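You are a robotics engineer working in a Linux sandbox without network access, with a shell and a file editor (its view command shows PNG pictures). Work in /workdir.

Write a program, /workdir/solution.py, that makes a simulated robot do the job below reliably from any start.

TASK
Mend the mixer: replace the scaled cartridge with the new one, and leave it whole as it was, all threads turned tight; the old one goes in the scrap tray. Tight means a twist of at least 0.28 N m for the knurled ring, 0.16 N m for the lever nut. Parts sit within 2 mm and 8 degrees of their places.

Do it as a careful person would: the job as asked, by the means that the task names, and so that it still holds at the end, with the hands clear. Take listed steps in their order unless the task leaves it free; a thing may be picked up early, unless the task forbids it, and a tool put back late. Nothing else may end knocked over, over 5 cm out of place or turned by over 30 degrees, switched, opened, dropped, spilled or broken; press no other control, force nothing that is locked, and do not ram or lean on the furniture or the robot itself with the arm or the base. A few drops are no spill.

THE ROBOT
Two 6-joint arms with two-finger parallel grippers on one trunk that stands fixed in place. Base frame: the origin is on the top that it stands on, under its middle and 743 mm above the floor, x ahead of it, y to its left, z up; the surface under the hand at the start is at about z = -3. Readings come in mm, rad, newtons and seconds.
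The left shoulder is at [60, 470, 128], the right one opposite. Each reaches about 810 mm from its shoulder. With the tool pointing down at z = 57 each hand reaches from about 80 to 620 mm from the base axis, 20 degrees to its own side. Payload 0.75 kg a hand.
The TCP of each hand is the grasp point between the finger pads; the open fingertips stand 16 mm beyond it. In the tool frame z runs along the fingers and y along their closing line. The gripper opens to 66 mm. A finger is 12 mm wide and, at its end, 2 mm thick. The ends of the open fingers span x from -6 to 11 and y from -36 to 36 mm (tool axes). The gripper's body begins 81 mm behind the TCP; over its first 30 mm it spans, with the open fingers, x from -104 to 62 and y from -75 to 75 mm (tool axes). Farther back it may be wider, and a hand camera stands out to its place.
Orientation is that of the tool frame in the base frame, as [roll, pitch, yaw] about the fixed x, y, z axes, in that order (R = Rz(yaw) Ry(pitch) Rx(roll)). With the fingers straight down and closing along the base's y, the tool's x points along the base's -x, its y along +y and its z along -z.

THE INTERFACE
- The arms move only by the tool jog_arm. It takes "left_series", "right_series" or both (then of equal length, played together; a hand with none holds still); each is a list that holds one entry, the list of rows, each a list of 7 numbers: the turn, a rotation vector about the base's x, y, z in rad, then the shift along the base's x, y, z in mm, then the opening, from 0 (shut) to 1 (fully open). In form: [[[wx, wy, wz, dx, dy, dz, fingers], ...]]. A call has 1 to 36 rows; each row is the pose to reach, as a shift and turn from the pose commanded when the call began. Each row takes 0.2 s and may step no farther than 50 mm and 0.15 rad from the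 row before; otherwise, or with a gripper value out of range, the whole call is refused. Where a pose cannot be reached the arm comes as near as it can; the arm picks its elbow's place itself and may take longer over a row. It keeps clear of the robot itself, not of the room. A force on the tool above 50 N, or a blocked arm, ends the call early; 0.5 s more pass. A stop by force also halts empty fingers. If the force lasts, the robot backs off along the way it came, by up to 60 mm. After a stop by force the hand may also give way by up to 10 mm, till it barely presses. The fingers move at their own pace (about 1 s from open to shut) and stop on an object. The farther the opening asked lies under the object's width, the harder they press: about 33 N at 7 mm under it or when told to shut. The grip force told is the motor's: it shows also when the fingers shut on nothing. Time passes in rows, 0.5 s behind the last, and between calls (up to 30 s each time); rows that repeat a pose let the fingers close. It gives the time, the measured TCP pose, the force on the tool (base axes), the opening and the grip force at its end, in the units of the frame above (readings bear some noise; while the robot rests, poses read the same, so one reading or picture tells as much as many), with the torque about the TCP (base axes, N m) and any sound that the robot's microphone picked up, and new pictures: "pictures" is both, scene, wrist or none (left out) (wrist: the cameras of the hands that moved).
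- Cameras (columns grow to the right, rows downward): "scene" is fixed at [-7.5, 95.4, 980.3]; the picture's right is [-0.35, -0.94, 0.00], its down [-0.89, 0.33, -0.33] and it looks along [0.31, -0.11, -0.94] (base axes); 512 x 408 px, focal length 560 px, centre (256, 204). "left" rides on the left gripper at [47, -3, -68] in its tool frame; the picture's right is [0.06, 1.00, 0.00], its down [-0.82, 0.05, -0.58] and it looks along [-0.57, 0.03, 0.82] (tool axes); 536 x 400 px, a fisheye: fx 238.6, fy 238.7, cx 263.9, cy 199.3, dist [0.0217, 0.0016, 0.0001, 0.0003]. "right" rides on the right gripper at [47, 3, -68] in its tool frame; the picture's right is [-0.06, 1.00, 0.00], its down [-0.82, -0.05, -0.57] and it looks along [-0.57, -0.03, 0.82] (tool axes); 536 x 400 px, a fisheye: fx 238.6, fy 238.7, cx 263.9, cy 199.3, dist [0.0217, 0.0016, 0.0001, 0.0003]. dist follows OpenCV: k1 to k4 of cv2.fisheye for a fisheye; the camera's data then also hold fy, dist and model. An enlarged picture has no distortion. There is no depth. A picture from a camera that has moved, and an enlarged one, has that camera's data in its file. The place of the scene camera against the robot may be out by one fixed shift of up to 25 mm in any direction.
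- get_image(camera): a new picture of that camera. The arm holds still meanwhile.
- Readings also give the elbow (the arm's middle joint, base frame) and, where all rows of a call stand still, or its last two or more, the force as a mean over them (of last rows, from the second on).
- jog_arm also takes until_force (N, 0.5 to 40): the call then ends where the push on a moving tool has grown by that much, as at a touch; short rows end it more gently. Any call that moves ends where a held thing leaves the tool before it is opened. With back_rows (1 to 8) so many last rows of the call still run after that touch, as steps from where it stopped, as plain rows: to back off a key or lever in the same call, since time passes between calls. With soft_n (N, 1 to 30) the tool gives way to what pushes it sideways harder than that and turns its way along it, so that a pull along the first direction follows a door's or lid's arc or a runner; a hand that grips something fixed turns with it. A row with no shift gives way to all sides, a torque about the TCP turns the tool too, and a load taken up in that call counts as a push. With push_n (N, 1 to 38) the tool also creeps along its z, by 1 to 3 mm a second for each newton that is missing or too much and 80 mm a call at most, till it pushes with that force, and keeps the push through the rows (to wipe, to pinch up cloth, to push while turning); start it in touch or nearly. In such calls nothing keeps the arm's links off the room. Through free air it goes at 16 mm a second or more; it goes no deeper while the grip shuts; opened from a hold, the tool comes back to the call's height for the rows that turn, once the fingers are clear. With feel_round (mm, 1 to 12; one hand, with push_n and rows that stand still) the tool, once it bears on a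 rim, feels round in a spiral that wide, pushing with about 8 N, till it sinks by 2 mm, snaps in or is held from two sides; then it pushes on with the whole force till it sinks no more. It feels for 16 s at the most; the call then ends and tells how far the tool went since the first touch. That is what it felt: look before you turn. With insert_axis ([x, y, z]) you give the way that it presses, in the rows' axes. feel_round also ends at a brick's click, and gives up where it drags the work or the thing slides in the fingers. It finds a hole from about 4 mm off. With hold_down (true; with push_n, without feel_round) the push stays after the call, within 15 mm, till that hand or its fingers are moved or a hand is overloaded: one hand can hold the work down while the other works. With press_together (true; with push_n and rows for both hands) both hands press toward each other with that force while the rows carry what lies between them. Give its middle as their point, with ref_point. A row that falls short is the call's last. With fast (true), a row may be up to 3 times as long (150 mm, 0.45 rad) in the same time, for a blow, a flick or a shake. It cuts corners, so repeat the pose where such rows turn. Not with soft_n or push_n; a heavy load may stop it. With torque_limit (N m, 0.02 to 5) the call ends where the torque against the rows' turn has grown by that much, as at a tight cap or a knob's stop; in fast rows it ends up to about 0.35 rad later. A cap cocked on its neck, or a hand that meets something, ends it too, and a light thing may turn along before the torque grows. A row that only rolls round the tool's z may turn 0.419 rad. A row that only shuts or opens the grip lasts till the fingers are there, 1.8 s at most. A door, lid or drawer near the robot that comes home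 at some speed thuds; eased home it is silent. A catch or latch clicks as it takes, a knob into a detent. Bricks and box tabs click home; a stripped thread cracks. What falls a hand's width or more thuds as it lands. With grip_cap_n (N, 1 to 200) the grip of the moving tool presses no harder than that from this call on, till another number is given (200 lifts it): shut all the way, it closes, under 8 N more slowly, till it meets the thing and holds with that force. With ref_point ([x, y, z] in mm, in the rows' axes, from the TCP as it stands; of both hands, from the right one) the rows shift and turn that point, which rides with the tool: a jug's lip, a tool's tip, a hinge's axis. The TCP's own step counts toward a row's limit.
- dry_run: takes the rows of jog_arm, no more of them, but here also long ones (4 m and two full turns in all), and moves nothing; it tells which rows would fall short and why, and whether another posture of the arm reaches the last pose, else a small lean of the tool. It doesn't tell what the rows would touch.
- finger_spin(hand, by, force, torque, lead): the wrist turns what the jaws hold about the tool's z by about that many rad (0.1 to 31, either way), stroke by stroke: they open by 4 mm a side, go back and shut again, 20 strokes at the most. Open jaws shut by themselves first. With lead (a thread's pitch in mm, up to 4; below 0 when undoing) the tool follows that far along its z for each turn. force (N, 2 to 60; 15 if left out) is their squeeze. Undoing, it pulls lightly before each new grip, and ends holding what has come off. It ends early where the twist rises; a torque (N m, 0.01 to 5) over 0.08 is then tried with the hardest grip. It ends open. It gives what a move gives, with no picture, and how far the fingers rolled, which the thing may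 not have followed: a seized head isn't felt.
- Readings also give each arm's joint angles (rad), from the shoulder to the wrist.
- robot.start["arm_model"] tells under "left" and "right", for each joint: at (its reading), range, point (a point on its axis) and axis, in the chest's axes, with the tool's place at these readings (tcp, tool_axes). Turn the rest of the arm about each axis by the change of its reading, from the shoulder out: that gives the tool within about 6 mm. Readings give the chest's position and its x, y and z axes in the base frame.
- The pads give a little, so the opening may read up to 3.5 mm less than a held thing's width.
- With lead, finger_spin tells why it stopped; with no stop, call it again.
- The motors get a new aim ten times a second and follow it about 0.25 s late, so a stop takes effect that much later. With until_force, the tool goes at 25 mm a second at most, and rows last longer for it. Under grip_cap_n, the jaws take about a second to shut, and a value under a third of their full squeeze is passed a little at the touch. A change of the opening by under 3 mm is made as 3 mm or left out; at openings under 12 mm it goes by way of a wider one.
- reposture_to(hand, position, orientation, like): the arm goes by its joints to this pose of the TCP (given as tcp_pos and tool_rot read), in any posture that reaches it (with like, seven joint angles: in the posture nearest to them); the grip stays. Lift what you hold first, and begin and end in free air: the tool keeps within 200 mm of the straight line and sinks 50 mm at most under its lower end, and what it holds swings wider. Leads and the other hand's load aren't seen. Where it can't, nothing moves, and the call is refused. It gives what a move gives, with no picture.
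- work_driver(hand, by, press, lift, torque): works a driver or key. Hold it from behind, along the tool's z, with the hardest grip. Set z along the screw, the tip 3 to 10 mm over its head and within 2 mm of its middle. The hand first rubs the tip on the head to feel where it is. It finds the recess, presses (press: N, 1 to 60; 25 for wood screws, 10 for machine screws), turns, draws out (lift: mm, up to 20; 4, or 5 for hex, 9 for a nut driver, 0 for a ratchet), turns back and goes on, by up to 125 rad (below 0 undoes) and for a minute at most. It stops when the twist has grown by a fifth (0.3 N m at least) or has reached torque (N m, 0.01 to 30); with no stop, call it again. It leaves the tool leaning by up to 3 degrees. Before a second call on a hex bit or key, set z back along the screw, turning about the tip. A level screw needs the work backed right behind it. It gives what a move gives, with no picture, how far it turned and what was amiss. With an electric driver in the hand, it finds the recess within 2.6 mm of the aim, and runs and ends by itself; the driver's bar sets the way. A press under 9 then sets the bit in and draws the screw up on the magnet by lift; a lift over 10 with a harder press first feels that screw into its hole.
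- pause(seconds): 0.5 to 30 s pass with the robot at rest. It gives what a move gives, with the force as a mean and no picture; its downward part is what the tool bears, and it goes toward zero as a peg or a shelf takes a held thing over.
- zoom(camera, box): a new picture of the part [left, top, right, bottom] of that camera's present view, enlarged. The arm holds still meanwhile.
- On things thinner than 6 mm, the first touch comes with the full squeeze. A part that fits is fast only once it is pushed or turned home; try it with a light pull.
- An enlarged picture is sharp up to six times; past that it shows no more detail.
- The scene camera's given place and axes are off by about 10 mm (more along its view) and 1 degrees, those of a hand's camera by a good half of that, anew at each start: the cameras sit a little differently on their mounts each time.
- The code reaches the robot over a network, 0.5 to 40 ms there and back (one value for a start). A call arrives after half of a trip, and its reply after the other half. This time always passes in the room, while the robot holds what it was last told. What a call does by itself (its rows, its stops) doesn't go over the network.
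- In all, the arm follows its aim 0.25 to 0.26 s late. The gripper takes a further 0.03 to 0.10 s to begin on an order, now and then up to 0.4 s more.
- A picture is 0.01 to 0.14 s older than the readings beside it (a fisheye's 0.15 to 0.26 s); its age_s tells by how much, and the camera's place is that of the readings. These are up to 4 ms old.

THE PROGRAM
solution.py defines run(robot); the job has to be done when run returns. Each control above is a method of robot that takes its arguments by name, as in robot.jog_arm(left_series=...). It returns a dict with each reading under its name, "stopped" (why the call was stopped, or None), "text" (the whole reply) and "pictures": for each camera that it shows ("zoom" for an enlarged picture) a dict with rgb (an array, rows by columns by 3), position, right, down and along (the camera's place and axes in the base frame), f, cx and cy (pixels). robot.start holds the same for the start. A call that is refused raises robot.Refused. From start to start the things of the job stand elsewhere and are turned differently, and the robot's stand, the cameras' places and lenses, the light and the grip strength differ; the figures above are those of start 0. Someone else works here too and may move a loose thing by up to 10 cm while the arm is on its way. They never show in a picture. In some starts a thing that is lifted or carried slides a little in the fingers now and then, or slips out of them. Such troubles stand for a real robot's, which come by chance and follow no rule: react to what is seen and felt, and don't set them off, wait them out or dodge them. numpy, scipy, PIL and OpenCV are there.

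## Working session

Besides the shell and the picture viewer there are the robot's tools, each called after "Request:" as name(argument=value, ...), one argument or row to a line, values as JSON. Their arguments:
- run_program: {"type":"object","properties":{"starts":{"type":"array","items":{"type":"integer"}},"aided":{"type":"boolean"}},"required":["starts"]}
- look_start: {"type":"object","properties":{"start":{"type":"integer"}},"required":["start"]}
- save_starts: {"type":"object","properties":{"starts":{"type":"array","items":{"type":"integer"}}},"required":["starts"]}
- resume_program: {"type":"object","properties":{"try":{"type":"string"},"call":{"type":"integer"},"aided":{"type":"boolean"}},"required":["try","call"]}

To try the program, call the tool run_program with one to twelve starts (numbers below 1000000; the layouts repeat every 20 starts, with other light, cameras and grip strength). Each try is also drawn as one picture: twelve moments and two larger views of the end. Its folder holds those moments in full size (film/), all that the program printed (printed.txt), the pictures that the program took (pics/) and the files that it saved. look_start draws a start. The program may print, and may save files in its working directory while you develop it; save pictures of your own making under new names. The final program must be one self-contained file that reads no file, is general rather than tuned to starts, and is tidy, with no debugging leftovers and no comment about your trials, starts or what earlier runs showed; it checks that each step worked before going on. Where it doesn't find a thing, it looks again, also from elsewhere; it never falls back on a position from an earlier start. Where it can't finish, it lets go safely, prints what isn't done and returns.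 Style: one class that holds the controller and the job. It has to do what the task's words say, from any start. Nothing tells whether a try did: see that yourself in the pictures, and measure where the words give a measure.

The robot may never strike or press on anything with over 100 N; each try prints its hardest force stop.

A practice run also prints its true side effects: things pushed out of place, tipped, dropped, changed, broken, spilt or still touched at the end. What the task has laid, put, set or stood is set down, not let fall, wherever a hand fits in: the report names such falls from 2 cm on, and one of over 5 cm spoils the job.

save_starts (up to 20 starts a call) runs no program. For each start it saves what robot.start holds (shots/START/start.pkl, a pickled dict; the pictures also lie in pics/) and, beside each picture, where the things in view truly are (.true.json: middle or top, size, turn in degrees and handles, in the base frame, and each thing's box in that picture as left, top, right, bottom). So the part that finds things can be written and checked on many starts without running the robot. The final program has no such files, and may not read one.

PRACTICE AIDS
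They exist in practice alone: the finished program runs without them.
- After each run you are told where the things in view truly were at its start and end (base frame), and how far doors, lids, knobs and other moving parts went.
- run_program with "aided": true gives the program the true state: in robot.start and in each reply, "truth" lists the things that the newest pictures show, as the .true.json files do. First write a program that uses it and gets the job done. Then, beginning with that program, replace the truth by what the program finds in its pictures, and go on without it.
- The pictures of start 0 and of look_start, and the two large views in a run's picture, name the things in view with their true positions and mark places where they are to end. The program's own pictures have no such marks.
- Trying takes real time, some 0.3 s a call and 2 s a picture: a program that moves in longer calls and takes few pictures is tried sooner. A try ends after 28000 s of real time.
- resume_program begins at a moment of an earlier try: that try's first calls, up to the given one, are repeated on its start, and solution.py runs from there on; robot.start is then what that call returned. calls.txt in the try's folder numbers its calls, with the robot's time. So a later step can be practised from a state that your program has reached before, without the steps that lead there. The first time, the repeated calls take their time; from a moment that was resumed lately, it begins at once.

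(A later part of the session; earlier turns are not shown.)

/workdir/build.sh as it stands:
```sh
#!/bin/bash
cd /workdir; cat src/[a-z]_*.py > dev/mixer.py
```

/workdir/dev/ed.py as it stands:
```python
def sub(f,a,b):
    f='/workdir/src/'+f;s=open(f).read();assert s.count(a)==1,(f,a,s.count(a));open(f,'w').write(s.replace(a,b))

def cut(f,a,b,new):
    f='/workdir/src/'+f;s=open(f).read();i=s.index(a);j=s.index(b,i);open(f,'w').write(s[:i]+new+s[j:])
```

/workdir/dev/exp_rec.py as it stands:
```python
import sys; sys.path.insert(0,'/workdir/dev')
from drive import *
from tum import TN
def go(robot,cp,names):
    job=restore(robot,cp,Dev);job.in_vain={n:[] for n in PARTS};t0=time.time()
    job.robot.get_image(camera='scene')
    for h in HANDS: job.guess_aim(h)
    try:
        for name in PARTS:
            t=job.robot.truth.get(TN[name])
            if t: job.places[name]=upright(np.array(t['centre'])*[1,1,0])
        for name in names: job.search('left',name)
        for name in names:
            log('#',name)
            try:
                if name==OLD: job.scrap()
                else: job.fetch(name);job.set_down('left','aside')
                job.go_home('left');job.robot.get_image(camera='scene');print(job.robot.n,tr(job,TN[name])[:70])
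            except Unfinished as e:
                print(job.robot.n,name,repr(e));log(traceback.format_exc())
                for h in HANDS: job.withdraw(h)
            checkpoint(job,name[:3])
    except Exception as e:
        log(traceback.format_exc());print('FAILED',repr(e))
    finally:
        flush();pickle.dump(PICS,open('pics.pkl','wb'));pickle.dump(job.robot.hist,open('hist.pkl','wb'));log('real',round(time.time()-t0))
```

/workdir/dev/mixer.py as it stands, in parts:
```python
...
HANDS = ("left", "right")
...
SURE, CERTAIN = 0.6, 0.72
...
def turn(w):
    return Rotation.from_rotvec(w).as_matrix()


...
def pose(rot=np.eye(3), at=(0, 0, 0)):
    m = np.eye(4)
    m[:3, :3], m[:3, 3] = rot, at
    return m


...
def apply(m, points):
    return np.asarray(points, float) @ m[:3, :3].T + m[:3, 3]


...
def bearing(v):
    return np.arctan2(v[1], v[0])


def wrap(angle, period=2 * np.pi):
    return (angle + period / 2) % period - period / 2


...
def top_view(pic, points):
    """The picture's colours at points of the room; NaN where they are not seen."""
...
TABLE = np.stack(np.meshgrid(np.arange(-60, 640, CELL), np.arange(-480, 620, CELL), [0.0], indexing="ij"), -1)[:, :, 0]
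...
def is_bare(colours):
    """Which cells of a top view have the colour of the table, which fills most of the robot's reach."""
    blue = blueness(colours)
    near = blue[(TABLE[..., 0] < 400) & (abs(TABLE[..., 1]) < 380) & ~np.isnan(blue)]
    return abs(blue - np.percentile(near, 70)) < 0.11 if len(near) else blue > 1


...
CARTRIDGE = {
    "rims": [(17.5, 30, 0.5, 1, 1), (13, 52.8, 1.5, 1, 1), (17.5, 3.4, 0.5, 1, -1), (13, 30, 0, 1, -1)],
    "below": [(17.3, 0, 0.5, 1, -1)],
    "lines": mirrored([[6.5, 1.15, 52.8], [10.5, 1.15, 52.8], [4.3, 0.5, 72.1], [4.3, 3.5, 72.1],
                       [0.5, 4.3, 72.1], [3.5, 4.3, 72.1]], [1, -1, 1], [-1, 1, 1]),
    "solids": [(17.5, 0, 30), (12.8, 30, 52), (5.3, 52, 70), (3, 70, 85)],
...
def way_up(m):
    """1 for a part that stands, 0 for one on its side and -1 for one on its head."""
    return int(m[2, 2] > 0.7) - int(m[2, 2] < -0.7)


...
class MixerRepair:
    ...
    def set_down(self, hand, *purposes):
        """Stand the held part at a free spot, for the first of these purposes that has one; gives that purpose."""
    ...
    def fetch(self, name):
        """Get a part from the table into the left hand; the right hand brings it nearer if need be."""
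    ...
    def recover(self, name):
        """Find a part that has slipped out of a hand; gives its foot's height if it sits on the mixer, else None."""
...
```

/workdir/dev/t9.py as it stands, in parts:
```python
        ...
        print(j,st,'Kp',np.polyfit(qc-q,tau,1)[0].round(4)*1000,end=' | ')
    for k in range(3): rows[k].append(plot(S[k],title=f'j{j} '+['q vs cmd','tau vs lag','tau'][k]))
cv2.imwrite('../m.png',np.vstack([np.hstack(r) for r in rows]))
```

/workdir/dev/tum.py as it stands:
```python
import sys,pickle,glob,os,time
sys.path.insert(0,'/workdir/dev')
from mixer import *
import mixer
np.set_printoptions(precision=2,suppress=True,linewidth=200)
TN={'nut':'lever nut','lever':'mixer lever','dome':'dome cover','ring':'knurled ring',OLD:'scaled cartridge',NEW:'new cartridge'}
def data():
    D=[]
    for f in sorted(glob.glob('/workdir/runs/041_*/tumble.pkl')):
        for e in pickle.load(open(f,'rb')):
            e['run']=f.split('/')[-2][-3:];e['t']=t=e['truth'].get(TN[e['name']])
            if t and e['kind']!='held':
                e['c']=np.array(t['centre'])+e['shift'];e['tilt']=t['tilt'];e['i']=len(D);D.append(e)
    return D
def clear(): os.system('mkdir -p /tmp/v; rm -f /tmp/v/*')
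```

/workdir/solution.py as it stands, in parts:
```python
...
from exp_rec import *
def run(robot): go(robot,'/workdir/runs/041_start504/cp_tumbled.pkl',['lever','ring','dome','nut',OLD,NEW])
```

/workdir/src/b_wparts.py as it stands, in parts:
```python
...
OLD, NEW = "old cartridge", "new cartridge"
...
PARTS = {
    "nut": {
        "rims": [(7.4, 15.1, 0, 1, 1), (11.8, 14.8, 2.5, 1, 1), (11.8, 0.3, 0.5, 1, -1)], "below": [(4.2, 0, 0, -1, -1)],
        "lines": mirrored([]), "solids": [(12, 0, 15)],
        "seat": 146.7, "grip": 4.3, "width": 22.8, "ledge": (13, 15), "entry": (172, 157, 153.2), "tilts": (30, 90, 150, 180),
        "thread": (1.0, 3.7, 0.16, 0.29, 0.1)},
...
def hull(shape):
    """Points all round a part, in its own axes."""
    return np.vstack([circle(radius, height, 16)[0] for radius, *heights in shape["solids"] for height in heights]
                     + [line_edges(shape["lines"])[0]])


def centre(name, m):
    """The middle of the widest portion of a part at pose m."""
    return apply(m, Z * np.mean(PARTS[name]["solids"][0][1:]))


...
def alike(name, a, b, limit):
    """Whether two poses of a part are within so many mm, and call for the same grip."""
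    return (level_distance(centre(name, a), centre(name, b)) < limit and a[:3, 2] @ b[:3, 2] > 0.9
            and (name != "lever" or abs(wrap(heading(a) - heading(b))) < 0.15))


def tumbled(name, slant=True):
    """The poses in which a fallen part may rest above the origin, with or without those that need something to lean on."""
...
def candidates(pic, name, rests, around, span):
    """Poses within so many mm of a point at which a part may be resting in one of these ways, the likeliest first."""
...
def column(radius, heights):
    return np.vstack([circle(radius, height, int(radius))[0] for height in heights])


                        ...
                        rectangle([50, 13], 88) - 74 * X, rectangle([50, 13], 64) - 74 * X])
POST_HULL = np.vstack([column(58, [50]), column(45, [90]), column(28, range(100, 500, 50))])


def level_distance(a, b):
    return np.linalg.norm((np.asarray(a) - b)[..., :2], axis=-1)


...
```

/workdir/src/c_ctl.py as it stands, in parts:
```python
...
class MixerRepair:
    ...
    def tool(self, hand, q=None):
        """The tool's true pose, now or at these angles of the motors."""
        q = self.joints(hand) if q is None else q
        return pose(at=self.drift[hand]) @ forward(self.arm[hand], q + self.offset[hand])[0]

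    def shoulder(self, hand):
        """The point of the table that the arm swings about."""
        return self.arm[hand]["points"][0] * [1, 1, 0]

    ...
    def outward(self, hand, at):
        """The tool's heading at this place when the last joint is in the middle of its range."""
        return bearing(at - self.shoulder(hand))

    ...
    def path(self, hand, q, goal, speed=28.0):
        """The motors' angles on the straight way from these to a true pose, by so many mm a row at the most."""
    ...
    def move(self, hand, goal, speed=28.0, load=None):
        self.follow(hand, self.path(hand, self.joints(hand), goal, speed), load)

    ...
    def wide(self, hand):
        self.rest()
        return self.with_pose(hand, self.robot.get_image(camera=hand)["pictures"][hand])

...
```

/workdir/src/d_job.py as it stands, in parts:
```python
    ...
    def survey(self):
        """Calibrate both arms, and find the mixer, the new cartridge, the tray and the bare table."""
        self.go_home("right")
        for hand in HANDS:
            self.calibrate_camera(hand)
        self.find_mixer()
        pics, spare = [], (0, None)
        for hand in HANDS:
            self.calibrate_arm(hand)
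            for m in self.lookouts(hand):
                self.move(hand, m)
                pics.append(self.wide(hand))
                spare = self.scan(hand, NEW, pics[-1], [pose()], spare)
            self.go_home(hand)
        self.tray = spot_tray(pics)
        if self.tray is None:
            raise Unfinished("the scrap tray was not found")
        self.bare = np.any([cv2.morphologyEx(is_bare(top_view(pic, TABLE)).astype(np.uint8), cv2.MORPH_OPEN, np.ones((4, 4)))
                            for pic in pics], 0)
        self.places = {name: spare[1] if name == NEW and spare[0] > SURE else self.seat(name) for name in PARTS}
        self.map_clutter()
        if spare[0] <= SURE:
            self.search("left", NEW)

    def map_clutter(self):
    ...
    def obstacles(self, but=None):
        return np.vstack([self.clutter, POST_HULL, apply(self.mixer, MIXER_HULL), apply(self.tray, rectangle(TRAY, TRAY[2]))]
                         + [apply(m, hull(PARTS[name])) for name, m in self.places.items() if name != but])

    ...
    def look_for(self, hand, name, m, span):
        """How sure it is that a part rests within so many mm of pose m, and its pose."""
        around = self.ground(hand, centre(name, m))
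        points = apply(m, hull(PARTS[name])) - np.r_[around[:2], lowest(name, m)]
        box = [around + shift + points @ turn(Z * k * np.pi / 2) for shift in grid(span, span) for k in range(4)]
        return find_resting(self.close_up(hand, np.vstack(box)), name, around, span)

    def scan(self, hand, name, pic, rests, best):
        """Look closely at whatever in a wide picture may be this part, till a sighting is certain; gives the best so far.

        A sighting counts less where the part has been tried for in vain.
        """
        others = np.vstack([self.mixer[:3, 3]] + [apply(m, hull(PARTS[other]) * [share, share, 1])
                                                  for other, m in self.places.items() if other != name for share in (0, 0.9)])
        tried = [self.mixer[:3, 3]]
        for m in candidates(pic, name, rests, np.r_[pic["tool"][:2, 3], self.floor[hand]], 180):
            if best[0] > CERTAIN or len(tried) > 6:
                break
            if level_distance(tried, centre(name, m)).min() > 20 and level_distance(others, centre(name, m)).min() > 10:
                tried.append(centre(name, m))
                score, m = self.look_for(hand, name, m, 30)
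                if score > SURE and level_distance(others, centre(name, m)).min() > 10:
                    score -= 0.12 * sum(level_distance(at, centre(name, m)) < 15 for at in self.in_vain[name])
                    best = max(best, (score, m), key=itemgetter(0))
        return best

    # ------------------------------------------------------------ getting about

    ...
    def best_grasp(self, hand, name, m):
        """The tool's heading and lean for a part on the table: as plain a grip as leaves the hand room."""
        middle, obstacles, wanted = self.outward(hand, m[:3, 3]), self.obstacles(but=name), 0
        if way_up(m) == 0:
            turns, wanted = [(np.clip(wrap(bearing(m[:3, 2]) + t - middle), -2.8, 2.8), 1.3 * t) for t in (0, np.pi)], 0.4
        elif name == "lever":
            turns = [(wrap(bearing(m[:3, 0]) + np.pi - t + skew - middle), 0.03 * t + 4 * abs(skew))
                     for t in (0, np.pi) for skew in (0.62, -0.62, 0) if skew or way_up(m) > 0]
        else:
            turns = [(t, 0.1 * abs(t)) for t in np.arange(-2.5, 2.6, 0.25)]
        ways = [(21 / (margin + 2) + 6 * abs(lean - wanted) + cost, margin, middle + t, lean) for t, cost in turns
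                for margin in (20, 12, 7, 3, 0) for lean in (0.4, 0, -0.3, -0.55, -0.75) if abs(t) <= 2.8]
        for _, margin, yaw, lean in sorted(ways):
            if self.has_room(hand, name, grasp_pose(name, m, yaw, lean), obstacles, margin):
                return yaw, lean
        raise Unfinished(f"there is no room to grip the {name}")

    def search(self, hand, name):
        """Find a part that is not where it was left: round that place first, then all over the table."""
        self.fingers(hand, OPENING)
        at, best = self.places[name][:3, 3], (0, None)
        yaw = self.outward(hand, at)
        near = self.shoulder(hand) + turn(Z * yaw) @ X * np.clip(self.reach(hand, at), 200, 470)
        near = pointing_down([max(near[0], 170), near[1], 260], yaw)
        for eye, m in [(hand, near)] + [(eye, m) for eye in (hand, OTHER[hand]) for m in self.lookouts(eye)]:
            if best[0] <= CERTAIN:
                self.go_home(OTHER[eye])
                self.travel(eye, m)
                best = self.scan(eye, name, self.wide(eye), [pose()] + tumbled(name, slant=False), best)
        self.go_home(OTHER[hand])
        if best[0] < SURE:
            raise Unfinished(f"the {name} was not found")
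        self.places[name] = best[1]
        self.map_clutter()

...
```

```bash
cd /workdir && L=runs/042_start504/log.txt; sed -n 1,26p $L | cut -c1-150; grep -A7 "> hand_over" $L | cut -c1-250; sed -n '/^# nut/,/^# old/p' $L | head -14 | cut -c1-170;  sed -n '/^# old/,/^# new/p' $L | head -12 | cut -c1-170; sed -n '/^# new/,$p' $L | head -12 | cut -c1-170
```

```text
> search left lever
 [458] look_for left lever [243.6 321.9  -7.9]@-0/0 30 -> (0.87, [244.  322.4  -7.9]@97/0) 
[458] search left lever -> None 
> search left ring
 [464] look_for left ring [402.6 460.4  -7.9]@-0/0 30 -> (0.92, [403.3 461.3  -7.9]@0/0) 
[464] search left ring -> None 
> search left dome
 [470] look_for left dome [362.1 326.7  13.1]@-0/180 30 -> (0.84, [363.1 327.4  13.3]@0/179) 
[470] search left dome -> None 
> search left nut
 [476] look_for left nut [320.8 303.2   7.1]@-0/180 30 -> (0.68, [320.4 304.3  14.9]@3/158) 
 [478] look_for left nut [335.8 128.2   4.1]@180/90 30 -> (0.90, [320.  129.3   4.1]@-6/82) 
[478] search left nut -> None 
> search left old cartridge
 [484] look_for left old cartridge [179.6 475.7   9.6]@-98/90 30 -> (0.73, [179.8 476.   13.2]@-98/94) 
[484] search left old cartridge -> None 
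> search left new cartridge
 [490] look_for left new cartridge [129.  360.1   9.6]@-158/90 30 -> (0.78, [129.1 363.2  14.9]@-155/91) 
[490] search left new cartridge -> None 
# lever
> pick left lever
 [490] best_grasp left lever [244.  322.4  -7.9]@97/0 -> (-1.44, 0) 
 [494] look_for left lever [244.  322.4  -7.9]@97/0 15 -> (0.84, [243.7 321.7  -7.9]@96/0) 
 [497] look_for left lever [243.7 321.7  -7.9]@96/0 15 -> (0.86, [243.3 321.4  -7.9]@97/0) 
 [502] grip left lever [243.3 321.4  -7.9]@97/0 -> True tip [-48.  186.    3.2] tilt [0.  0.4] yaw -74.5 gap 47.4 grip 33.2 F [1.6, -2.0, -0.2] Tz -0.
[504] pick left lever -> True 
 > hand_over left
   in other hand (0.79, [-3.   3.5  0. ]@-0/0)
  [567] grip right ring [234.2   8.1 326.4]@-90/90 -> True tip [ -13.1 -136.   332.4] tilt [68.3 65. ] yaw 96.6 gap 39.6 grip 33.0 F [-0.6, 1.2, -0.6] Tz -0.08 held [-1.1  0.  26.3] pitch 0.5
 [572] hand_over left -> right 
 > set_down right between
  [572] plan_spot right (between) -> (between, [156.    0.   -7.9], 1.87) 
  [577] spot_is_as_known right between [156.    0.   -7.9] -> True 
    seen [-0.9  0.  26.3] pitch 0.2 dyaw -0.0 score 0.87
--
 > hand_over left
   in other hand (0.69, [-4.1  3.   0. ]@0/0)
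  [716] grip right dome [235.2   7.5 324.4]@-90/92 -> True tip [ -12.3 -129.1  330.2] tilt [68.  65.9] yaw 97.7 gap 46.6 grip 32.7 F [0.2, 1.8, 0.1] Tz -0.17 held [-0.5  0.  18.9] pitch 0.8
 [721] hand_over left -> right 
 > set_down right between
  [721] plan_spot right (between) -> (between, [132.    0.   -7.5], 1.42) 
  [726] spot_is_as_known right between [132.    0.   -7.5] -> True 
    seen [ 0.4  0.1 17.8] pitch -0.9 dyaw 0.0 score 0.86
# nut
> pick left nut
 [781] best_grasp left nut [320.  129.3   2.3]@-6/82 -> (-3.24, -0.30) 
 [788] look_for left nut [320.  129.3   2.3]@-6/82 15 -> (0.34, [348.  113.7  -0.5]@177/35) 
 > search left nut
  [796] look_for left nut [459.8  67.7   2.4]@75/90 30 -> (0.79, [490.1  74.2  -1. ]@-110/86) 
 [796] search left nut -> None 
[796] pick left nut -> False 
> pick right nut
 [798] best_grasp right nut [490.1  74.2   4.6]@-110/86 -> (-1.90, 0) 
 [803] look_for right nut [490.1  74.2   4.6]@-110/86 15 -> (0.65, [481.5  53.5   4.6]@169/92) 
[803] pick right nut -> False 
> pick right nut
 [803] best_grasp right nut [481.5  53.5   5.2]@169/92 -> (2.95, 0) 
# old cartridge
> pick left old cartridge
 [893] best_grasp left old cartridge [179.8 476.   10.1]@-98/94 -> (-1.71, 0.40) 
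 [899] look_for left old cartridge [179.8 476.   10.1]@-98/94 15 -> (0.73, [179.5 475.3   7.3]@-97/85) 
  [901] jog_arm {} stopped: None | left hand out of reach, approached as far as the arm can: row 3 (row 3: the arm would meet the robot's body; short by 8.0 mm and 0.0 ra
 [903] look_for left old cartridge [179.5 475.3   7.3]@-97/85 15 -> (0.70, [179.6 475.1   9.8]@-98/92) 
  [904] jog_arm {} stopped: None | left hand out of reach, approached as far as the arm can: row 1 (row 1: the arm would meet the robot's body; short by 46.0 mm and 0.017
  [905] jog_arm {} stopped: None | left hand out of reach, approached as far as the arm can: row 1 (row 1: the arm would meet the robot's body; short by 48.0 mm and 0.017
  [906] jog_arm {} stopped: None | left hand out of reach, approached as far as the arm can: row 1 (row 1: the arm would meet the robot's body; short by 47.0 mm and 0.017
  [907] jog_arm {} stopped: None | left hand out of reach, approached as far as the arm can: row 1 (row 1: the arm would meet the robot's body; short by 46.0 mm and 0.017
  [908] jog_arm {} stopped: None | left hand out of reach, approached as far as the arm can: row 1 (row 1: the arm would meet the robot's body; short by 48.0 mm and 0.017
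  [909] jog_arm {} stopped: None | left hand out of reach, approached as far as the arm can: row 1 (row 1: the arm would meet the robot's body; short by 45.0 mm and 0.017
# new cartridge
> pick left new cartridge
 [1247] best_grasp left new cartridge [129.1 363.2   7.9]@-155/91 -> (-2.70, 0) 
 [1252] look_for left new cartridge [129.1 363.2   7.9]@-155/91 15 -> (0.76, [128.  364.   10.6]@-155/91) 
  [1254] jog_arm {} stopped: None | left hand out of reach, approached as far as the arm can: row 3 (row 3: the arm would meet the robot's body; short by 5.0 mm and 0.0 r
 [1256] look_for left new cartridge [128.  364.   10.6]@-155/91 15 -> (0.76, [127.4 364.1   8.6]@-155/89) 
  [1257] jog_arm {} stopped: None | left hand out of reach, approached as far as the arm can: row 1 (row 1: the arm would meet the robot's body; short by 37.0 mm and 0.01
  [1258] jog_arm {} stopped: None | left hand out of reach, approached as far as the arm can: row 1 (row 1: the arm would meet the robot's body; short by 37.0 mm and 0.01
  [1259] jog_arm {} stopped: None | left hand out of reach, approached as far as the arm can: row 1 (row 1: the arm would meet the robot's body; short by 37.0 mm and 0.01
  [1260] jog_arm {} stopped: None | left hand out of reach, approached as far as the arm can: row 1 (row 1: the arm would meet the robot's body; short by 35.0 mm and 0.01
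  [1261] jog_arm {} stopped: None | left hand out of reach, approached as far as the arm can: row 1 (row 1: the arm would meet the robot's body; short by 37.0 mm and 0.01
  [1262] jog_arm {} stopped: None | left hand out of reach, approached as far as the arm can: row 1 (row 1: the arm would meet the robot's body; short by 38.0 mm and 0.01
```

```bash
cd /workdir && PYTHONPATH=dev python3 - <<'E'
from ed import sub,cut
f='d_job.py'
cut(f,'    def scan(','    # ------------------------------------------------------------ getting about','''    def scan(self, hand, name, pic, rests):
        """Look closely, from two sides, at whatever in a wide picture may be this part; gives the best score and its pose.

        A sighting counts less where the part has been tried for in vain.
        """
        others = np.vstack([self.mixer[:3, 3]] + [apply(m, hull(PARTS[other]) * [share, share, 1])
                                                  for other, m in self.places.items() if other != name for share in (0, 0.9)])
        tried, sightings, confirmed = [self.mixer[:3, 3]], [], [(0, None)]
        for m in candidates(pic, name, rests, np.r_[pic["tool"][:2, 3], self.floor[hand]], 180):
            if level_distance(tried, centre(name, m)).min() > 20 and level_distance(others, centre(name, m)).min() > 10:
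                tried.append(centre(name, m))
                score, m = self.look_for(hand, name, m, 30)
                if score > SURE and level_distance(others, centre(name, m)).min() > 10:
                    sightings.append((score, m))
                if len(tried) > 6:
                    break
        if sightings:
            self.move(hand, pose(at=turn(Z * (self.outward(hand, pic["tool"][:3, 3]) + 2)) @ X * 60) @ self.tool(hand))
        for first, m in sightings:
            second, seen = self.look_for(hand, name, m, 15)
            if second > 0 and alike(name, seen, m, 5):
                tries = sum(level_distance(at, centre(name, m)) < 15 for at in self.in_vain[name])
                confirmed.append(((first + second) / 2 - 0.12 * tries, seen))
        return max(confirmed, key=itemgetter(0))

''')
sub(f,'''                spare = self.scan(hand, NEW, pics[-1], [pose()], spare)
''','''                if spare[0] <= SURE:
                    spare = self.scan(hand, NEW, pics[-1], [pose()])
''')
sub(f,'''best = self.scan(eye, name, self.wide(eye), [pose()] + tumbled(name, slant=False), best)''','''best = max(best, self.scan(eye, name, self.wide(eye), [pose()] + tumbled(name, slant=False)), key=itemgetter(0))''')
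sub('b_wparts.py','''column(28, range(100, 500, 50))])
''','''column(28, range(100, 500, 50))])
SHOULDER_HULL = column(85, (70, 110, 150))
''')
sub(f,'''                         + [apply(m, hull(PARTS[name])) for name, m in self.places.items() if name != but])''','''                         + [self.shoulder(hand) + SHOULDER_HULL for hand in HANDS]
                         + [apply(m, hull(PARTS[name])) for name, m in self.places.items() if name != but])''')
E
./build.sh; sed -i 's/041_start504/041_start509/; s/\[.lever.*\]/["lever","ring",OLD,NEW]/' solution.py; cat solution.py
```

```text
import sys; sys.path.insert(0,'/workdir/dev')
from exp_rec import *
def run(robot): go(robot,'/workdir/runs/041_start509/cp_tumbled.pkl',["lever","ring",OLD,NEW])
```

Request:
resume_program(
  try="041_start509",
  call=533,
  aided=true,
)

```text
start 509: the program ran to its end; ended at 2259 s after 435 calls; force stops 0; side effects: none; picture: runs/043_start509/film.png
truly, at the start (base frame, mm): new cartridge middle [230.0, -69.0, 37.0], turned -25.0 degrees; mixer lever middle [253.0, 146.0, 134.0], turned -93.0 degrees; dome cover middle [285.0, 144.0, 113.0], turned -93.0 degrees; lever nut middle [285.0, 144.0, 149.0], turned 51.0 degrees; scrap tray top [343.0, -46.0, -2.0], turned -94.0 degrees; leaflet middle [606.0, 133.0, 127.0], turned -80.0 degrees; scrap tray middle [343.0, -46.0, 9.0], turned -94.0 degrees
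truly, at the end (base frame, mm): new cartridge middle [106.0, 353.0, 11.0], turned -60.0 degrees; mixer lever middle [297.0, 294.0, 2.0], turned 143.0 degrees; knurled ring middle [307.0, 244.0, 8.0], turned -18.0 degrees; dome cover middle [378.0, 359.0, 5.0], turned 110.0 degrees; lever nut middle [325.0, 437.0, 1.0], turned 8.0 degrees; scaled cartridge middle [322.0, -74.0, 41.0], turned 43.0 degrees; scrap tray top [343.0, -46.0, -2.0], turned -94.0 degrees
856 lever Dropped('the lever slipped out of the fingers')
858 ring Unfinished('there is no room to grip the ring')
968 scaled cartridge: [322. -74.  41.] yaw 43.0 tilt 0 z [-2.0, 85.0] size
968 new cartridge Unfinished('there is no room to grip the new cartridge')
```

```bash
cd /workdir && L=runs/043_start509/log.txt; sed -n '/^# lever/,/^# ring/p' $L | grep -v "^ *>" | head -30 | cut -c1-210; echo ...; sed -n '/^# lever/,/^Traceb/p' $L | tail -8 | cut -c1-210;  sed -n '/^# old/,/^# new/p' $L | grep -v "^ *>" | head -14 | cut -c1-230
```

```text
# lever
 [838] best_grasp left lever [319.1 321.6  14. ]@-127/176 -> (-1.60, 0) 
 [842] look_for left lever [319.1 321.6  14. ]@-127/176 15 -> (0.89, [320.3 320.8  13.2]@-127/177) 
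 [845] look_for left lever [320.3 320.8  13.2]@-127/177 15 -> (0.80, [320.6 321.   13. ]@-126/177) 
 [852] grip left lever [320.6 321.   13. ]@-126/177 -> True tip [ 24.4 176.9   5. ] tilt [0.2 0.9] yaw -88.7 gap 46.4 grip 32.8 F [-2.3, 1.8, -0.6] Tz 0.0 held [-0.5  0.   4.3] pitch -3.4
  [856] jog_arm {} stopped: stopped in row 7 (left hand): the held thing left the tool; the commanded pose is now the measured one | stopped in row 7 (left hand): the held thing left the tool; the commanded pos
Traceback (most recent call last):
  File "/workdir/dev/exp_rec.py", line 17, in go
    else: job.fetch(name);job.set_down('left','aside')
          ~~~~~~~~~^^^^^^
  File "/workdir/dev/mixer.py", line 1414, in fetch
    if self.pick("left", name):
       ~~~~~~~~~^^^^^^^^^^^^^^
  File "/workdir/dev/drive.py", line 18, in g
    try: r=f(self,*a,**k)
           ~^^^^^^^^^^^^^
  File "/workdir/dev/mixer.py", line 1305, in pick
    hand = self.hand_over(hand)
  File "/workdir/dev/drive.py", line 18, in g
    try: r=f(self,*a,**k)
           ~^^^^^^^^^^^^^
  File "/workdir/dev/mixer.py", line 1319, in hand_over
    self.travel(hand, facing(hand, MEETING, 110))
    ~~~~~~~~~~~^^^^^^^^^^^^^^^^^^^^^^^^^^^^^^^^^^
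  File "/workdir/dev/mixer.py", line 1145, in travel
    self.check_held(hand)
    ~~~~~~~~~~~~~~~^^^^^^
  File "/workdir/dev/mixer.py", line 1203, in check_held
    raise Dropped(f"the {name} slipped out of the fingers")
mixer.Dropped: the lever slipped out of the fingers
...
> pick left lever
 [838] best_grasp left lever [319.1 321.6  14. ]@-127/176 -> (-1.60, 0) 
 [842] look_for left lever [319.1 321.6  14. ]@-127/176 15 -> (0.89, [320.3 320.8  13.2]@-127/177) 
 [845] look_for left lever [320.3 320.8  13.2]@-127/177 15 -> (0.80, [320.6 321.   13. ]@-126/177) 
 [852] grip left lever [320.6 321.   13. ]@-126/177 -> True tip [ 24.4 176.9   5. ] tilt [0.2 0.9] yaw -88.7 gap 46.4 grip 32.8 F [-2.3, 1.8, -0.6] Tz 0.0 held [-0.5  0.   4.3] pitch -3.4
 > hand_over left
  [856] jog_arm {} stopped: stopped in row 7 (left hand): the held thing left the tool; the commanded pose is now the measured one | stopped in row 7 (left hand): the held thing left the tool; the commanded pos
Traceback (most recent call last):
# old cartridge
 [858] best_grasp left old cartridge [384.5 531.8  14.2]@85/93 -> (1.49, 0.40) 
 [864] look_for left old cartridge [384.5 531.8  14.2]@85/93 15 -> (0.66, [385.6 531.7  12.4]@86/92) 
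 [867] look_for left old cartridge [385.6 531.7  12.4]@86/92 15 -> (0.72, [385.7 532.1  12.9]@86/93) 
 [870] grip left old cartridge [385.7 532.1  12.9]@86/93 -> True tip [ 82.  432.8  11.4] tilt [-22.6   0.9] yaw 88.1 gap 24.3 grip 33.0 F [-1.1, -1.3, -0.2] Tz 0.03 held [41.1  0.  27.6] pitch -53.9
  [873] plan_spot left (aside) -> (aside, [168.  252.   -4.7], 0.39) 
  [880] spot_is_as_known left aside [168.  252.   -4.7] -> True 
    seen [40.8 -0.4 28. ] pitch -54.0 dyaw 0.0 score 0.69
  [883] look_at_held left -> False  held [41.1  0.  27.6] pitch -53.9
  [891] press left [162.5 249.8  34.6]@22/117 -> 10.91 tip [-114.2  103.4   42.1] tilt [ 26.6 -57.9] yaw 24.6 gap 24.3 grip 33.3 F [-1.7, 0.5, 13.0] Tz 0.02
  [893] release left -> None tip [-114.1  103.5   42.1] tilt [ 26.6 -57.9] yaw 24.6 gap 39.4 grip 0.1 F [-0.8, -0.5, -1.1] Tz 0.09
 [894] set_down left aside -> aside 
[894] pick left old cartridge -> False 
 [894] best_grasp left old cartridge [169.4 252.   -4.7]@30/0 -> (-1.61, 0) 
```

View /workdir/runs/043_start509/film.png

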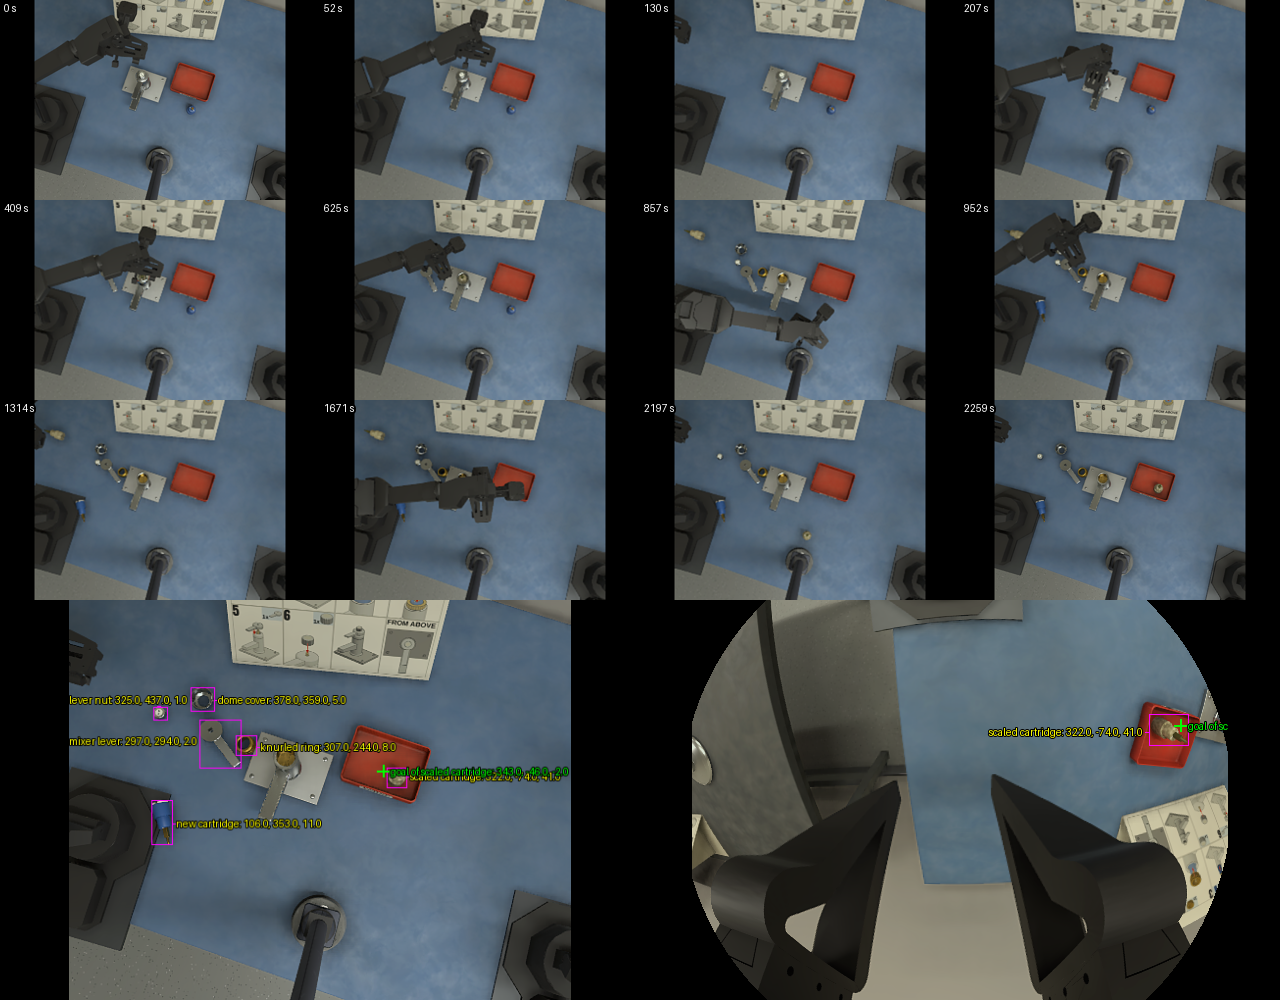

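```bash
cd /workdir && python3 - <<'E'
s=open('dev/exp_rec.py').read()
s=s.replace("""                else: job.fetch(name);job.set_down('left','aside')
""","""                else:
                    for k in range(3):
                        try: job.fetch(name);job.set_down('left','aside');break
                        except Dropped: print('dropped',job.robot.n);job.recover(name)
""")
open('dev/exp_rec.py','w').write(s)
E
cat > solution.py <<'E'
import sys; sys.path.insert(0,'/workdir/dev')
from exp_rec import *
C={785.4:(511,['lever','ring']),793.5:(519,['nut','lever']),891.9:(506,['nut','lever',NEW,'ring']),766.5:(504,['lever','dome','nut']),1087.7:(518,['lever',NEW,OLD]),903.6:(509,['lever','ring'])}
def run(robot):
    s,names=C[min(C,key=lambda t:abs(t-robot.start['time_s']))];go(robot,f'/workdir/runs/041_start{s}/cp_tumbled.pkl',names)
E
cp solution.py dev/sol_rec.py
```

```text
(no output)
```

Request:
resume_program(
  try="041_start511",
  call=455,
  aided=true,
)

```text
start 511: the program ran to its end; ended at 1364 s after 325 calls; force stops 0; side effects: none; picture: runs/044_start511/film.png
truly, at the start (base frame, mm): new cartridge middle [173.0, 14.0, 34.0], turned -91.0 degrees; mixer lever middle [264.0, 118.0, 130.0], turned -98.0 degrees; dome cover middle [297.0, 114.0, 110.0], turned -98.0 degrees; lever nut middle [297.0, 114.0, 146.0], turned -40.0 degrees; scrap tray top [405.0, -164.0, -5.0], turned -90.0 degrees; scrap tray middle [405.0, -164.0, 6.0], turned -90.0 degrees; leaflet middle [637.0, -44.0, 124.0], turned -105.0 degrees
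truly, at the end (base frame, mm): new cartridge middle [9.0, 338.0, 8.0], turned -49.0 degrees; mixer lever middle [374.0, 281.0, 2.0], turned -152.0 degrees; knurled ring middle [292.0, 265.0, 0.0], turned 40.0 degrees; dome cover middle [352.0, 415.0, 2.0], turned 7.0 degrees; scrap tray top [405.0, -164.0, -5.0], turned -90.0 degrees; scrap tray middle [405.0, -164.0, 6.0], turned -90.0 degrees
606 mixer lever: [374. 281.   2.] yaw -152.0 tilt 0 z [-9.0, 13.0] size [4
dropped 621
780 knurled ring: [292. 265.   0.] yaw 40.0 tilt 0 z [-9.0, 9.0] size [41.
```

Request:
resume_program(
  try="041_start519",
  call=465,
  aided=true,
)

```text
start 519: the program ran to its end; ended at 1342 s after 357 calls; force stops 0; side effects: mixer cartridge on the floor; picture: runs/045_start519/film.png
truly, at the start (base frame, mm): new cartridge middle [161.0, 93.0, 39.0], turned -85.0 degrees; mixer lever middle [241.0, 110.0, 137.0], turned -102.0 degrees; dome cover middle [273.0, 103.0, 115.0], turned -102.0 degrees; lever nut middle [273.0, 103.0, 150.0], turned -102.0 degrees; scrap tray top [158.0, -83.0, 0.0], turned -150.0 degrees; leaflet middle [578.0, 94.0, 129.0], turned -82.0 degrees; scrap tray middle [158.0, -83.0, 11.0], turned -150.0 degrees
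truly, at the end (base frame, mm): 
710 nut Unfinished('there is no room to grip the nut')
822 mixer lever: -
```

Request:
resume_program(
  try="041_start506",
  call=525,
  aided=true,
)

```text
start 506: the program ran to its end; ended at 1802 s after 548 calls; force stops 0; side effects: none; picture: runs/046_start506/film.png
truly, at the start (base frame, mm): new cartridge middle [172.0, -131.0, 41.0], turned -110.0 degrees; mixer lever middle [202.0, 122.0, 139.0], turned -83.0 degrees; dome cover middle [235.0, 126.0, 117.0], turned -83.0 degrees; lever nut middle [235.0, 126.0, 152.0], turned -83.0 degrees; scrap tray top [335.0, -112.0, 2.0], turned -92.0 degrees; scrap tray middle [335.0, -112.0, 13.0], turned -92.0 degrees; leaflet middle [552.0, 114.0, 131.0], turned -81.0 degrees
truly, at the end (base frame, mm): new cartridge middle [101.0, 193.0, 41.0], turned -43.0 degrees; mixer lever middle [376.0, 165.0, 9.0], turned 17.0 degrees; knurled ring middle [255.0, 278.0, 7.0], turned 115.0 degrees; dome cover middle [359.0, 456.0, 9.0], turned -8.0 degrees; lever nut middle [458.0, -48.0, 10.0], turned -61.0 degrees; scaled cartridge middle [707.0, 474.0, 7.0], turned -131.0 degrees; scrap tray top [335.0, -112.0, 2.0], turned -92.0 degrees
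717 nut Unfinished('there is no room to grip the nut')
809 mixer lever: [376. 165.   9.] yaw 17.0 tilt 0 z [-2.0, 20.0] size [48.
930 new cartridge: [101. 193.  41.] yaw -43.0 tilt 0 z [-2.0, 85.0] size [
1073 knurled ring: [255. 278.   7.] yaw 115.0 tilt 0 z [-2.0, 16.0] size [4
```

```bash
cd /workdir && for r in 045_start519 046_start506; do L=runs/$r/log.txt; sed -n '1,/search left nut -> None/p' $L | awk -F'-> \\(' '$2+0>0.6' | cut -c1-130 | sed 's/look_for//' | head -12; sed -n '/^# nut/,/^Traceb/p' $L | grep -v "^ *>" | head -8 | cut -c1-150; done; sed -n '/^# ring/,/> recover/p' runs/044_start511/log.txt | grep -v TRUTH | cut -c1-230; grep -h -A1 "in other hand" runs/04[456]*/log.txt | cut -c1-220
```

```text
 [474]  left nut [242.  216.9   9.9]@135/90 30 -> (0.71, [268.6 238.7  10.1]@129/101) 
 [478]  left nut [258.9 251.2   9.9]@-45/90 30 -> (0.70, [268.5 238.7  10. ]@130/101) 
 [480]  left nut [250.2 179.    9.9]@165/90 30 -> (0.67, [249.8 186.4  18.3]@168/89) 
 [485]  left nut [305.8 333.9  19.6]@43/157 15 -> (0.68, [306.5 333.6  13.2]@-0/178) 
 [491]  left nut [249.8 186.4  18.3]@168/89 15 -> (0.64, [249.6 187.4  18.3]@168/90) 
 [499]  left nut [210.5  -8.4   9.9]@30/90 30 -> (0.63, [222.1  -0.8   9.8]@-149/84) 
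 [515]  left nut [325.1 164.8   9.9]@-15/90 30 -> (0.71, [328.7 163.2  18.4]@79/99) 
 [517]  left nut [577.9 322.6   9.9]@-75/90 30 -> (0.81, [613.3 336.9   6.1]@108/84) 
 [519]  left nut [330.8  38.4   9.9]@165/90 30 -> (0.68, [299.   38.3   9.8]@-12/93) 
 [521]  left nut [316.3 119.8   9.9]@-15/90 30 -> (0.61, [316.7 112.5  18.3]@-11/93) 
 [523]  left nut [509.1 272.6   9.9]@-75/90 30 -> (0.65, [516.5 242.5  11.8]@99/88) 
 [525]  left nut [556.1 317.6   9.9]@120/90 30 -> (0.64, [571.9 320.5   9.7]@-74/91) 
# nut
 [673] best_grasp right nut [521.6 -48.6  11.6]@-67/97 -> (-1.18, 0.40) 
 [679] look_for right nut [521.6 -48.6  11.6]@-67/97 15 -> (0.45, [530.5 -51.6  10.1]@16/84) 
  [687] look_for right nut [576.8 -53.2   9.9]@120/90 30 -> (0.82, [604.5 -40.6   6.7]@116/85) 
  [689] look_for right nut [264.6 -57.9   9.9]@-150/90 30 -> (0.49, [233.  -78.9  10. ]@31/95) 
  [691] look_for right nut [ 582.5 -111.4    9.9]@105/90 30 -> (0.66, [575.2 -94.8   9.9]@-75/91) 
  [693] look_for right nut [235.8 -21.7   9.9]@-150/90 30 -> (0.84, [195.8 -15.1  10. ]@31/99) 
  [695] look_for right nut [581.8 -13.9   9.9]@-60/90 30 -> (0.85, [614.2 -16.3   9.7]@-65/95) 
 [532]  left nut [281.5 -61.7  12.3]@165/90 30 -> (0.78, [266.3 -59.7  12.5]@-2/99) 
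 [534]  left nut [194.8 105.   12.3]@-75/90 30 -> (0.62, [198.5  74.7  20.8]@101/92) 
 [536]  left nut [457.7 -51.6  12.3]@-165/90 30 -> (0.68, [440.3 -50.4  15.9]@31/91) 
 [549]  left nut [440.3 -50.4  15.9]@31/91 15 -> (0.85, [442.8 -55.1  11. ]@28/92) 
 [563]  left nut [199.6 128.1  12.3]@-75/90 30 -> (0.67, [199.2 125.7  20.5]@-84/92) 
 [568]  left nut [199.2 125.7  20.5]@-84/92 15 -> (0.72, [206.  129.7  17.7]@6/91) 
 [573]  left nut [551.2 173.5  12.3]@90/90 30 -> (0.76, [549.3 174.6  15.9]@87/92) 
 [575]  left nut [345.9 257.9  12.3]@-165/90 30 -> (0.71, [334.1 253.4  12.4]@15/92) 
 [579]  left nut [529.3 330.8  12.3]@-75/90 30 -> (0.75, [558.4 362.9   8.6]@-69/97) 
 [581]  left nut [529.9 351.3  12.3]@-60/90 30 -> (0.78, [560.4 363.6   8.5]@-69/97) 
 [583]  left nut [259.9 156.   15.3]@-0/180 30 -> (0.68, [242.6 173.2  20.6]@-67/87) 
 [588]  left nut [334.1 253.4  12.4]@15/92 15 -> (0.67, [333.8 254.6  16.2]@19/91) 
# nut
Traceback (most recent call last):
# ring
> pick left ring
 [606] best_grasp left ring [295.4 210.5  15.4]@-132/163 -> (-1.58, -0.30) 
 [612] look_for left ring [295.4 210.5  15.4]@-132/163 15 -> (0.91, [296.2 211.9  15.9]@-90/162) 
 [616] look_for left ring [296.2 211.9  15.9]@-90/162 15 -> (0.91, [295.9 211.3  15.4]@-90/162) 
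 [617] grip left ring [295.9 211.3  15.4]@-90/162 -> True tip [-10.3  91.5   4.4] tilt [-17.1  -2.3] yaw -82.7 gap 39.9 grip 30.2 F [-2.5, 2.6, 1.5] Tz -0.05 held [ 0.5  0.  -2.2] pitch -1.1
  [619] jog_arm {} stopped: stopped in row 4 (left hand): the held thing left the tool; the commanded pose is now the measured one | stopped in row 4 (left hand): the held thing left the tool; the commanded pose is now the measure
 > set_down left aside
  [620] plan_spot left (aside) -> (aside, [276.  264.   -7.6], 1.24) 
== checkpoint drop622 call 622 t 1078.8
> recover ring
   in other hand (0.68, [-1.5  1.9  0. ]@0/0)
  [538] grip right lever [232.8   5.7 322.5]@-91/88 -> True tip [ -43.8 -118.2  329.7] tilt [72.9 58.8] yaw 98.2 gap 46.8 grip 29.5 F [-2.1, -3.8, -0.6] Tz 0.13 held [ 1.   0.  19.3] pitch -0.5
--
   in other hand (0.84, [2.4 0.2 0. ]@-0/0)
  [717] grip right ring [230.9  11.6 322.1]@93/91 -> True tip [ -46.6 -119.5  328.1] tilt [68.1 65.5] yaw 97.4 gap 39.7 grip 29.9 F [-0.2, -0.1, -0.1] Tz -0.07 held [-0.6  0.  26. ] pitch 0.8
--
   in other hand (0.76, [-2.4  3.   0. ]@2/0)
  [749] grip right lever [234.1   8.6 322.3]@-91/88 -> True tip [ -17.7 -109.7  323.4] tilt [68.6 62.7] yaw 100.5 gap 47.1 grip 33.0 F [2.0, 0.6, 0.1] Tz 0.1 held [ 0.4  0.  20.9] pitch -0.1
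--
   in other hand (0.69, [-3.6  2.6  0. ]@1/0)
  [746] grip right lever [234.7   8.  324. ]@-92/87 -> True tip [  -6.5 -120.2  324.4] tilt [85.3 39.3] yaw 83.5 gap 46.8 grip 32.3 F [-2.6, -5.1, 1.0] Tz 0.23 held [ 2.1  0.  20.4] pitch -1.4
--
   in other hand (0.83, [-4.1  1.8  0. ]@-0/0)
  [1009] grip right ring [235.7  10.  323.9]@-89/91 -> True tip [  -6.9 -124.5  322.2] tilt [82.6 46. ] yaw 82.6 gap 39.8 grip 33.2 F [3.5, 2.7, -0.7] Tz 0.13 held [ 0.5  0.  26.7] pitch 0.2
```

```bash
cd /workdir && PYTHONPATH=dev python3 - <<'E'
from ed import sub,cut
f='d_job.py'
cut(f,'    def scan(','        if sightings:','''    def is_plausible(self, name, m, bare):
        """Whether a part may be at m: not within another, and, if small and on its side, with bare table round it."""
        at = centre(name, m)
        others = np.vstack([self.mixer[:3, 3]] + [apply(place, hull(PARTS[other]) * [share, share, 1])
                                                  for other, place in self.places.items() if other != name for share in (0, 0.9)])
        return level_distance(others, at).min() > 10 and (
            way_up(m) or PARTS[name] is CARTRIDGE or bare[abs(level_distance(TABLE, at) - 30) < 6].sum() > 85)

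    def scan(self, hand, name, pic, rests):
        """Look closely, from two sides, at whatever in a wide picture may be this part; gives the best score and its pose.

        A sighting counts less where the part has been tried for in vain.
        """
        bare, tried, sightings, confirmed = is_bare(top_view(pic, TABLE)), [self.mixer[:3, 3]], [], [(0, None)]
        for m in candidates(pic, name, rests, np.r_[pic["tool"][:2, 3], self.floor[hand]], 180):
            if level_distance(tried, centre(name, m)).min() > 20 and self.is_plausible(name, m, bare):
                tried.append(centre(name, m))
                score, m = self.look_for(hand, name, m, 30)
                if score > SURE - 0.05 and self.is_plausible(name, m, bare):
                    sightings.append((score, m))
                if len(tried) > 6:
                    break
''')
sub(f,'''            turns, wanted = [(np.clip(wrap(bearing(m[:3, 2]) + t - middle), -2.8, 2.8), 1.3 * t) for t in (0, np.pi)], 0.4
''','''            turns, wanted = [(wrap(bearing(m[:3, 2]) + t + skew - middle), 1.3 * t + 6 * abs(skew))
                             for t in (0, np.pi) for skew in (0, 0.2, -0.2, 0.45, -0.45)], 0.4
''')
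E
./build.sh; grep -n "no room\|checkpoint fail\|checkpoint [89]\|checkpoint 1[01]\|> search" runs/040_start305/log.txt | head; grep -c . runs/039_start305/calls.txt; cat runs/039_start305/printed.txt
```

```text
205:== checkpoint 8 call 737 t 1011.8
224:== checkpoint 9 call 790 t 1084.1
243:== checkpoint 10 call 859 t 1182.3
281:== checkpoint 11 call 1039 t 1373.4
649
Stopped: there is no room to grip the ring. Not done: fit the ring; fit the dome; fit the lever; fit the nut; leave the lever in line with the spout.
```

Request:
resume_program(
  try="041_start519",
  call=465,
  aided=true,
)

```text
start 519: the program ran to its end; ended at 1484 s after 417 calls; force stops 0; side effects: mixer cartridge on the floor; picture: runs/047_start519/film.png
truly, at the start (base frame, mm): new cartridge middle [161.0, 93.0, 39.0], turned -85.0 degrees; mixer lever middle [241.0, 110.0, 137.0], turned -102.0 degrees; dome cover middle [273.0, 103.0, 115.0], turned -102.0 degrees; lever nut middle [273.0, 103.0, 150.0], turned -102.0 degrees; scrap tray top [158.0, -83.0, 0.0], turned -150.0 degrees; leaflet middle [578.0, 94.0, 129.0], turned -82.0 degrees; scrap tray middle [158.0, -83.0, 11.0], turned -150.0 degrees
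truly, at the end (base frame, mm): 
784 lever nut: -
882 mixer lever: -
```

```bash
cd /workdir && L=runs/047_start519/log.txt; sed -n '1,/search left nut -> None/p' $L | grep " 15 ->" | cut -c1-130 | sed 's/look_for//' | head -22; sed -n '/^# nut/,/^# lever/p' $L | grep "look_for\|grip\|other\|stopped" | head -14 | cut -c1-130
```

```text
 [485]  left nut [305.4 333.9  20.6]@43/157 15 -> (0.64, [306.2 334.3  15.1]@-0/175) 
 [487]  left nut [268.4 239.7  13.2]@129/101 15 -> (0.57, [266.3 240.7  13.5]@126/97) 
 [489]  left nut [268.7 239.6  13.8]@129/98 15 -> (0.57, [266.4 240.6  13. ]@126/97) 
 [508]  left nut [208.2  -8.    6.9]@33/95 15 -> (0.51, [228.2  -9.9  13.4]@-148/82) 
 [526]  left nut [328.8 163.1  18.3]@78/99 15 -> (0.59, [327.8 168.4  18.4]@-12/87) 
 [528]  left nut [460.5 313.7   9.9]@-70/96 15 -> (0.62, [469.2 302.9   9.9]@-84/88) 
 [546]  left nut [537.2 492.9   9.9]@-85/93 15 -> (0.50, [544.4 461.9   9.5]@100/92) 
 [564]  left nut [305.9 333.1  14. ]@-0/177 15 -> (0.69, [305.8 333.8  14.6]@0/179) 
 [566]  left nut [237.8 215.6  13.6]@132/98 15 -> (0.66, [228.7 229.8  13.4]@-47/78) 
 [568]  left nut [237.7 215.6  13.6]@132/98 15 -> (0.63, [229.2 228.2  10. ]@-47/79) 
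 [570]  left nut [211.9 204.   18.3]@42/91 15 -> (0.63, [229.2 228.3  10.1]@-48/79) 
 [572]  left nut [237.9 215.6  13.5]@133/98 15 -> (0.66, [228.7 230.   13.6]@-47/78) 
 [590]  left nut [305.6 334.   13.5]@-0/180 15 -> (0.66, [305.  335.   14.8]@-0/179) 
 [592]  left nut [457.3 280.1   9.9]@76/102 15 -> (0.79, [465.9 266.4  10. ]@69/106) 
 [649]  right nut [ 162.8 -373.5   10. ]@91/98 15 -> (0.59, [ 162.1 -373.4    9.7]@94/98) 
 [651]  right nut [ 164.2 -373.5    9.9]@91/98 15 -> (0.60, [ 164.6 -373.5   10. ]@91/99) 
 [687] look_for left nut [305.  335.   13.2]@-0/179 15 -> (0.69, [306.7 332.6  11.4]@-0/179) 
 [691] look_for left nut [306.7 332.6  11.4]@-0/179 15 -> (0.63, [306.7 332.3  11.8]@0/179) 
 [693] grip left nut [306.7 332.3  11.8]@0/179 -> True tip [-14.6 226.    1.8] tilt [-0.1  0.2] yaw -3.1 gap 22.7 grip 33.3 F [1.5
   in other hand (0.62, [-15.7 -13.5  15.8]@-14/95)
  [712] grip right nut [229.1   6.6 322. ]@-90/91 -> True tip [ -22.2 -111.4  324.1] tilt [63.8 70.6] yaw 102.2 gap 22.9 grip 32.8
  [732] press right [118.9  23.5   2.6]@26/180 -> 11.94 tip [-135.  -113.6   -0.4] tilt [0.1 0.3] yaw 37.4 gap 22.9 grip 33.2 F [-
  [734] release right -> None tip [-135.1 -113.6   -0.4] tilt [0.1 0.3] yaw 37.4 gap 37.8 grip 0.1 F [-0.8, -2.3, 0.0] Tz 0.02
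  [737] look_for right nut [120.2  24.4  -2.1]@-79/0 15 -> (0.95, [120.3  24.8  -2.1]@-0/0) 
 [744] look_for left nut [120.2  24.4  -2.1]@-79/0 15 -> (0.86, [119.3  25.2  -2.1]@-0/0) 
 [747] look_for left nut [119.3  25.2  -2.1]@-0/0 15 -> (0.91, [119.3  24.9  -2.1]@-0/0) 
 [754] settle took 7 True tip [-135.3 -112.8    3. ] tilt [-0.4 -0.3] yaw -13.3 gap 38.1 grip 0.1 F [-1.3, 3.5, -1.6] Tz -0.02 sag
 [755] grip left nut [119.3  24.9  -2.1]@-0/0 -> True tip [-135.7 -113.3    4.2] tilt [-0.4 -0.2] yaw -13.3 gap 22.7 grip 32.9 F [
 [777] press left [372.7 227.2  19.2]@77/159 -> -0.17 tip [ 72.1 131.1   5.2] tilt [-20.6   0.4] yaw 88.6 gap 22.7 grip 33.7 F [-6
 [779] release left -> None tip [ 72.1 131.2   5.3] tilt [-20.6   0.4] yaw 88.6 gap 37.6 grip 0.1 F [1.6, -2.4, -1.8] Tz 0.04
```

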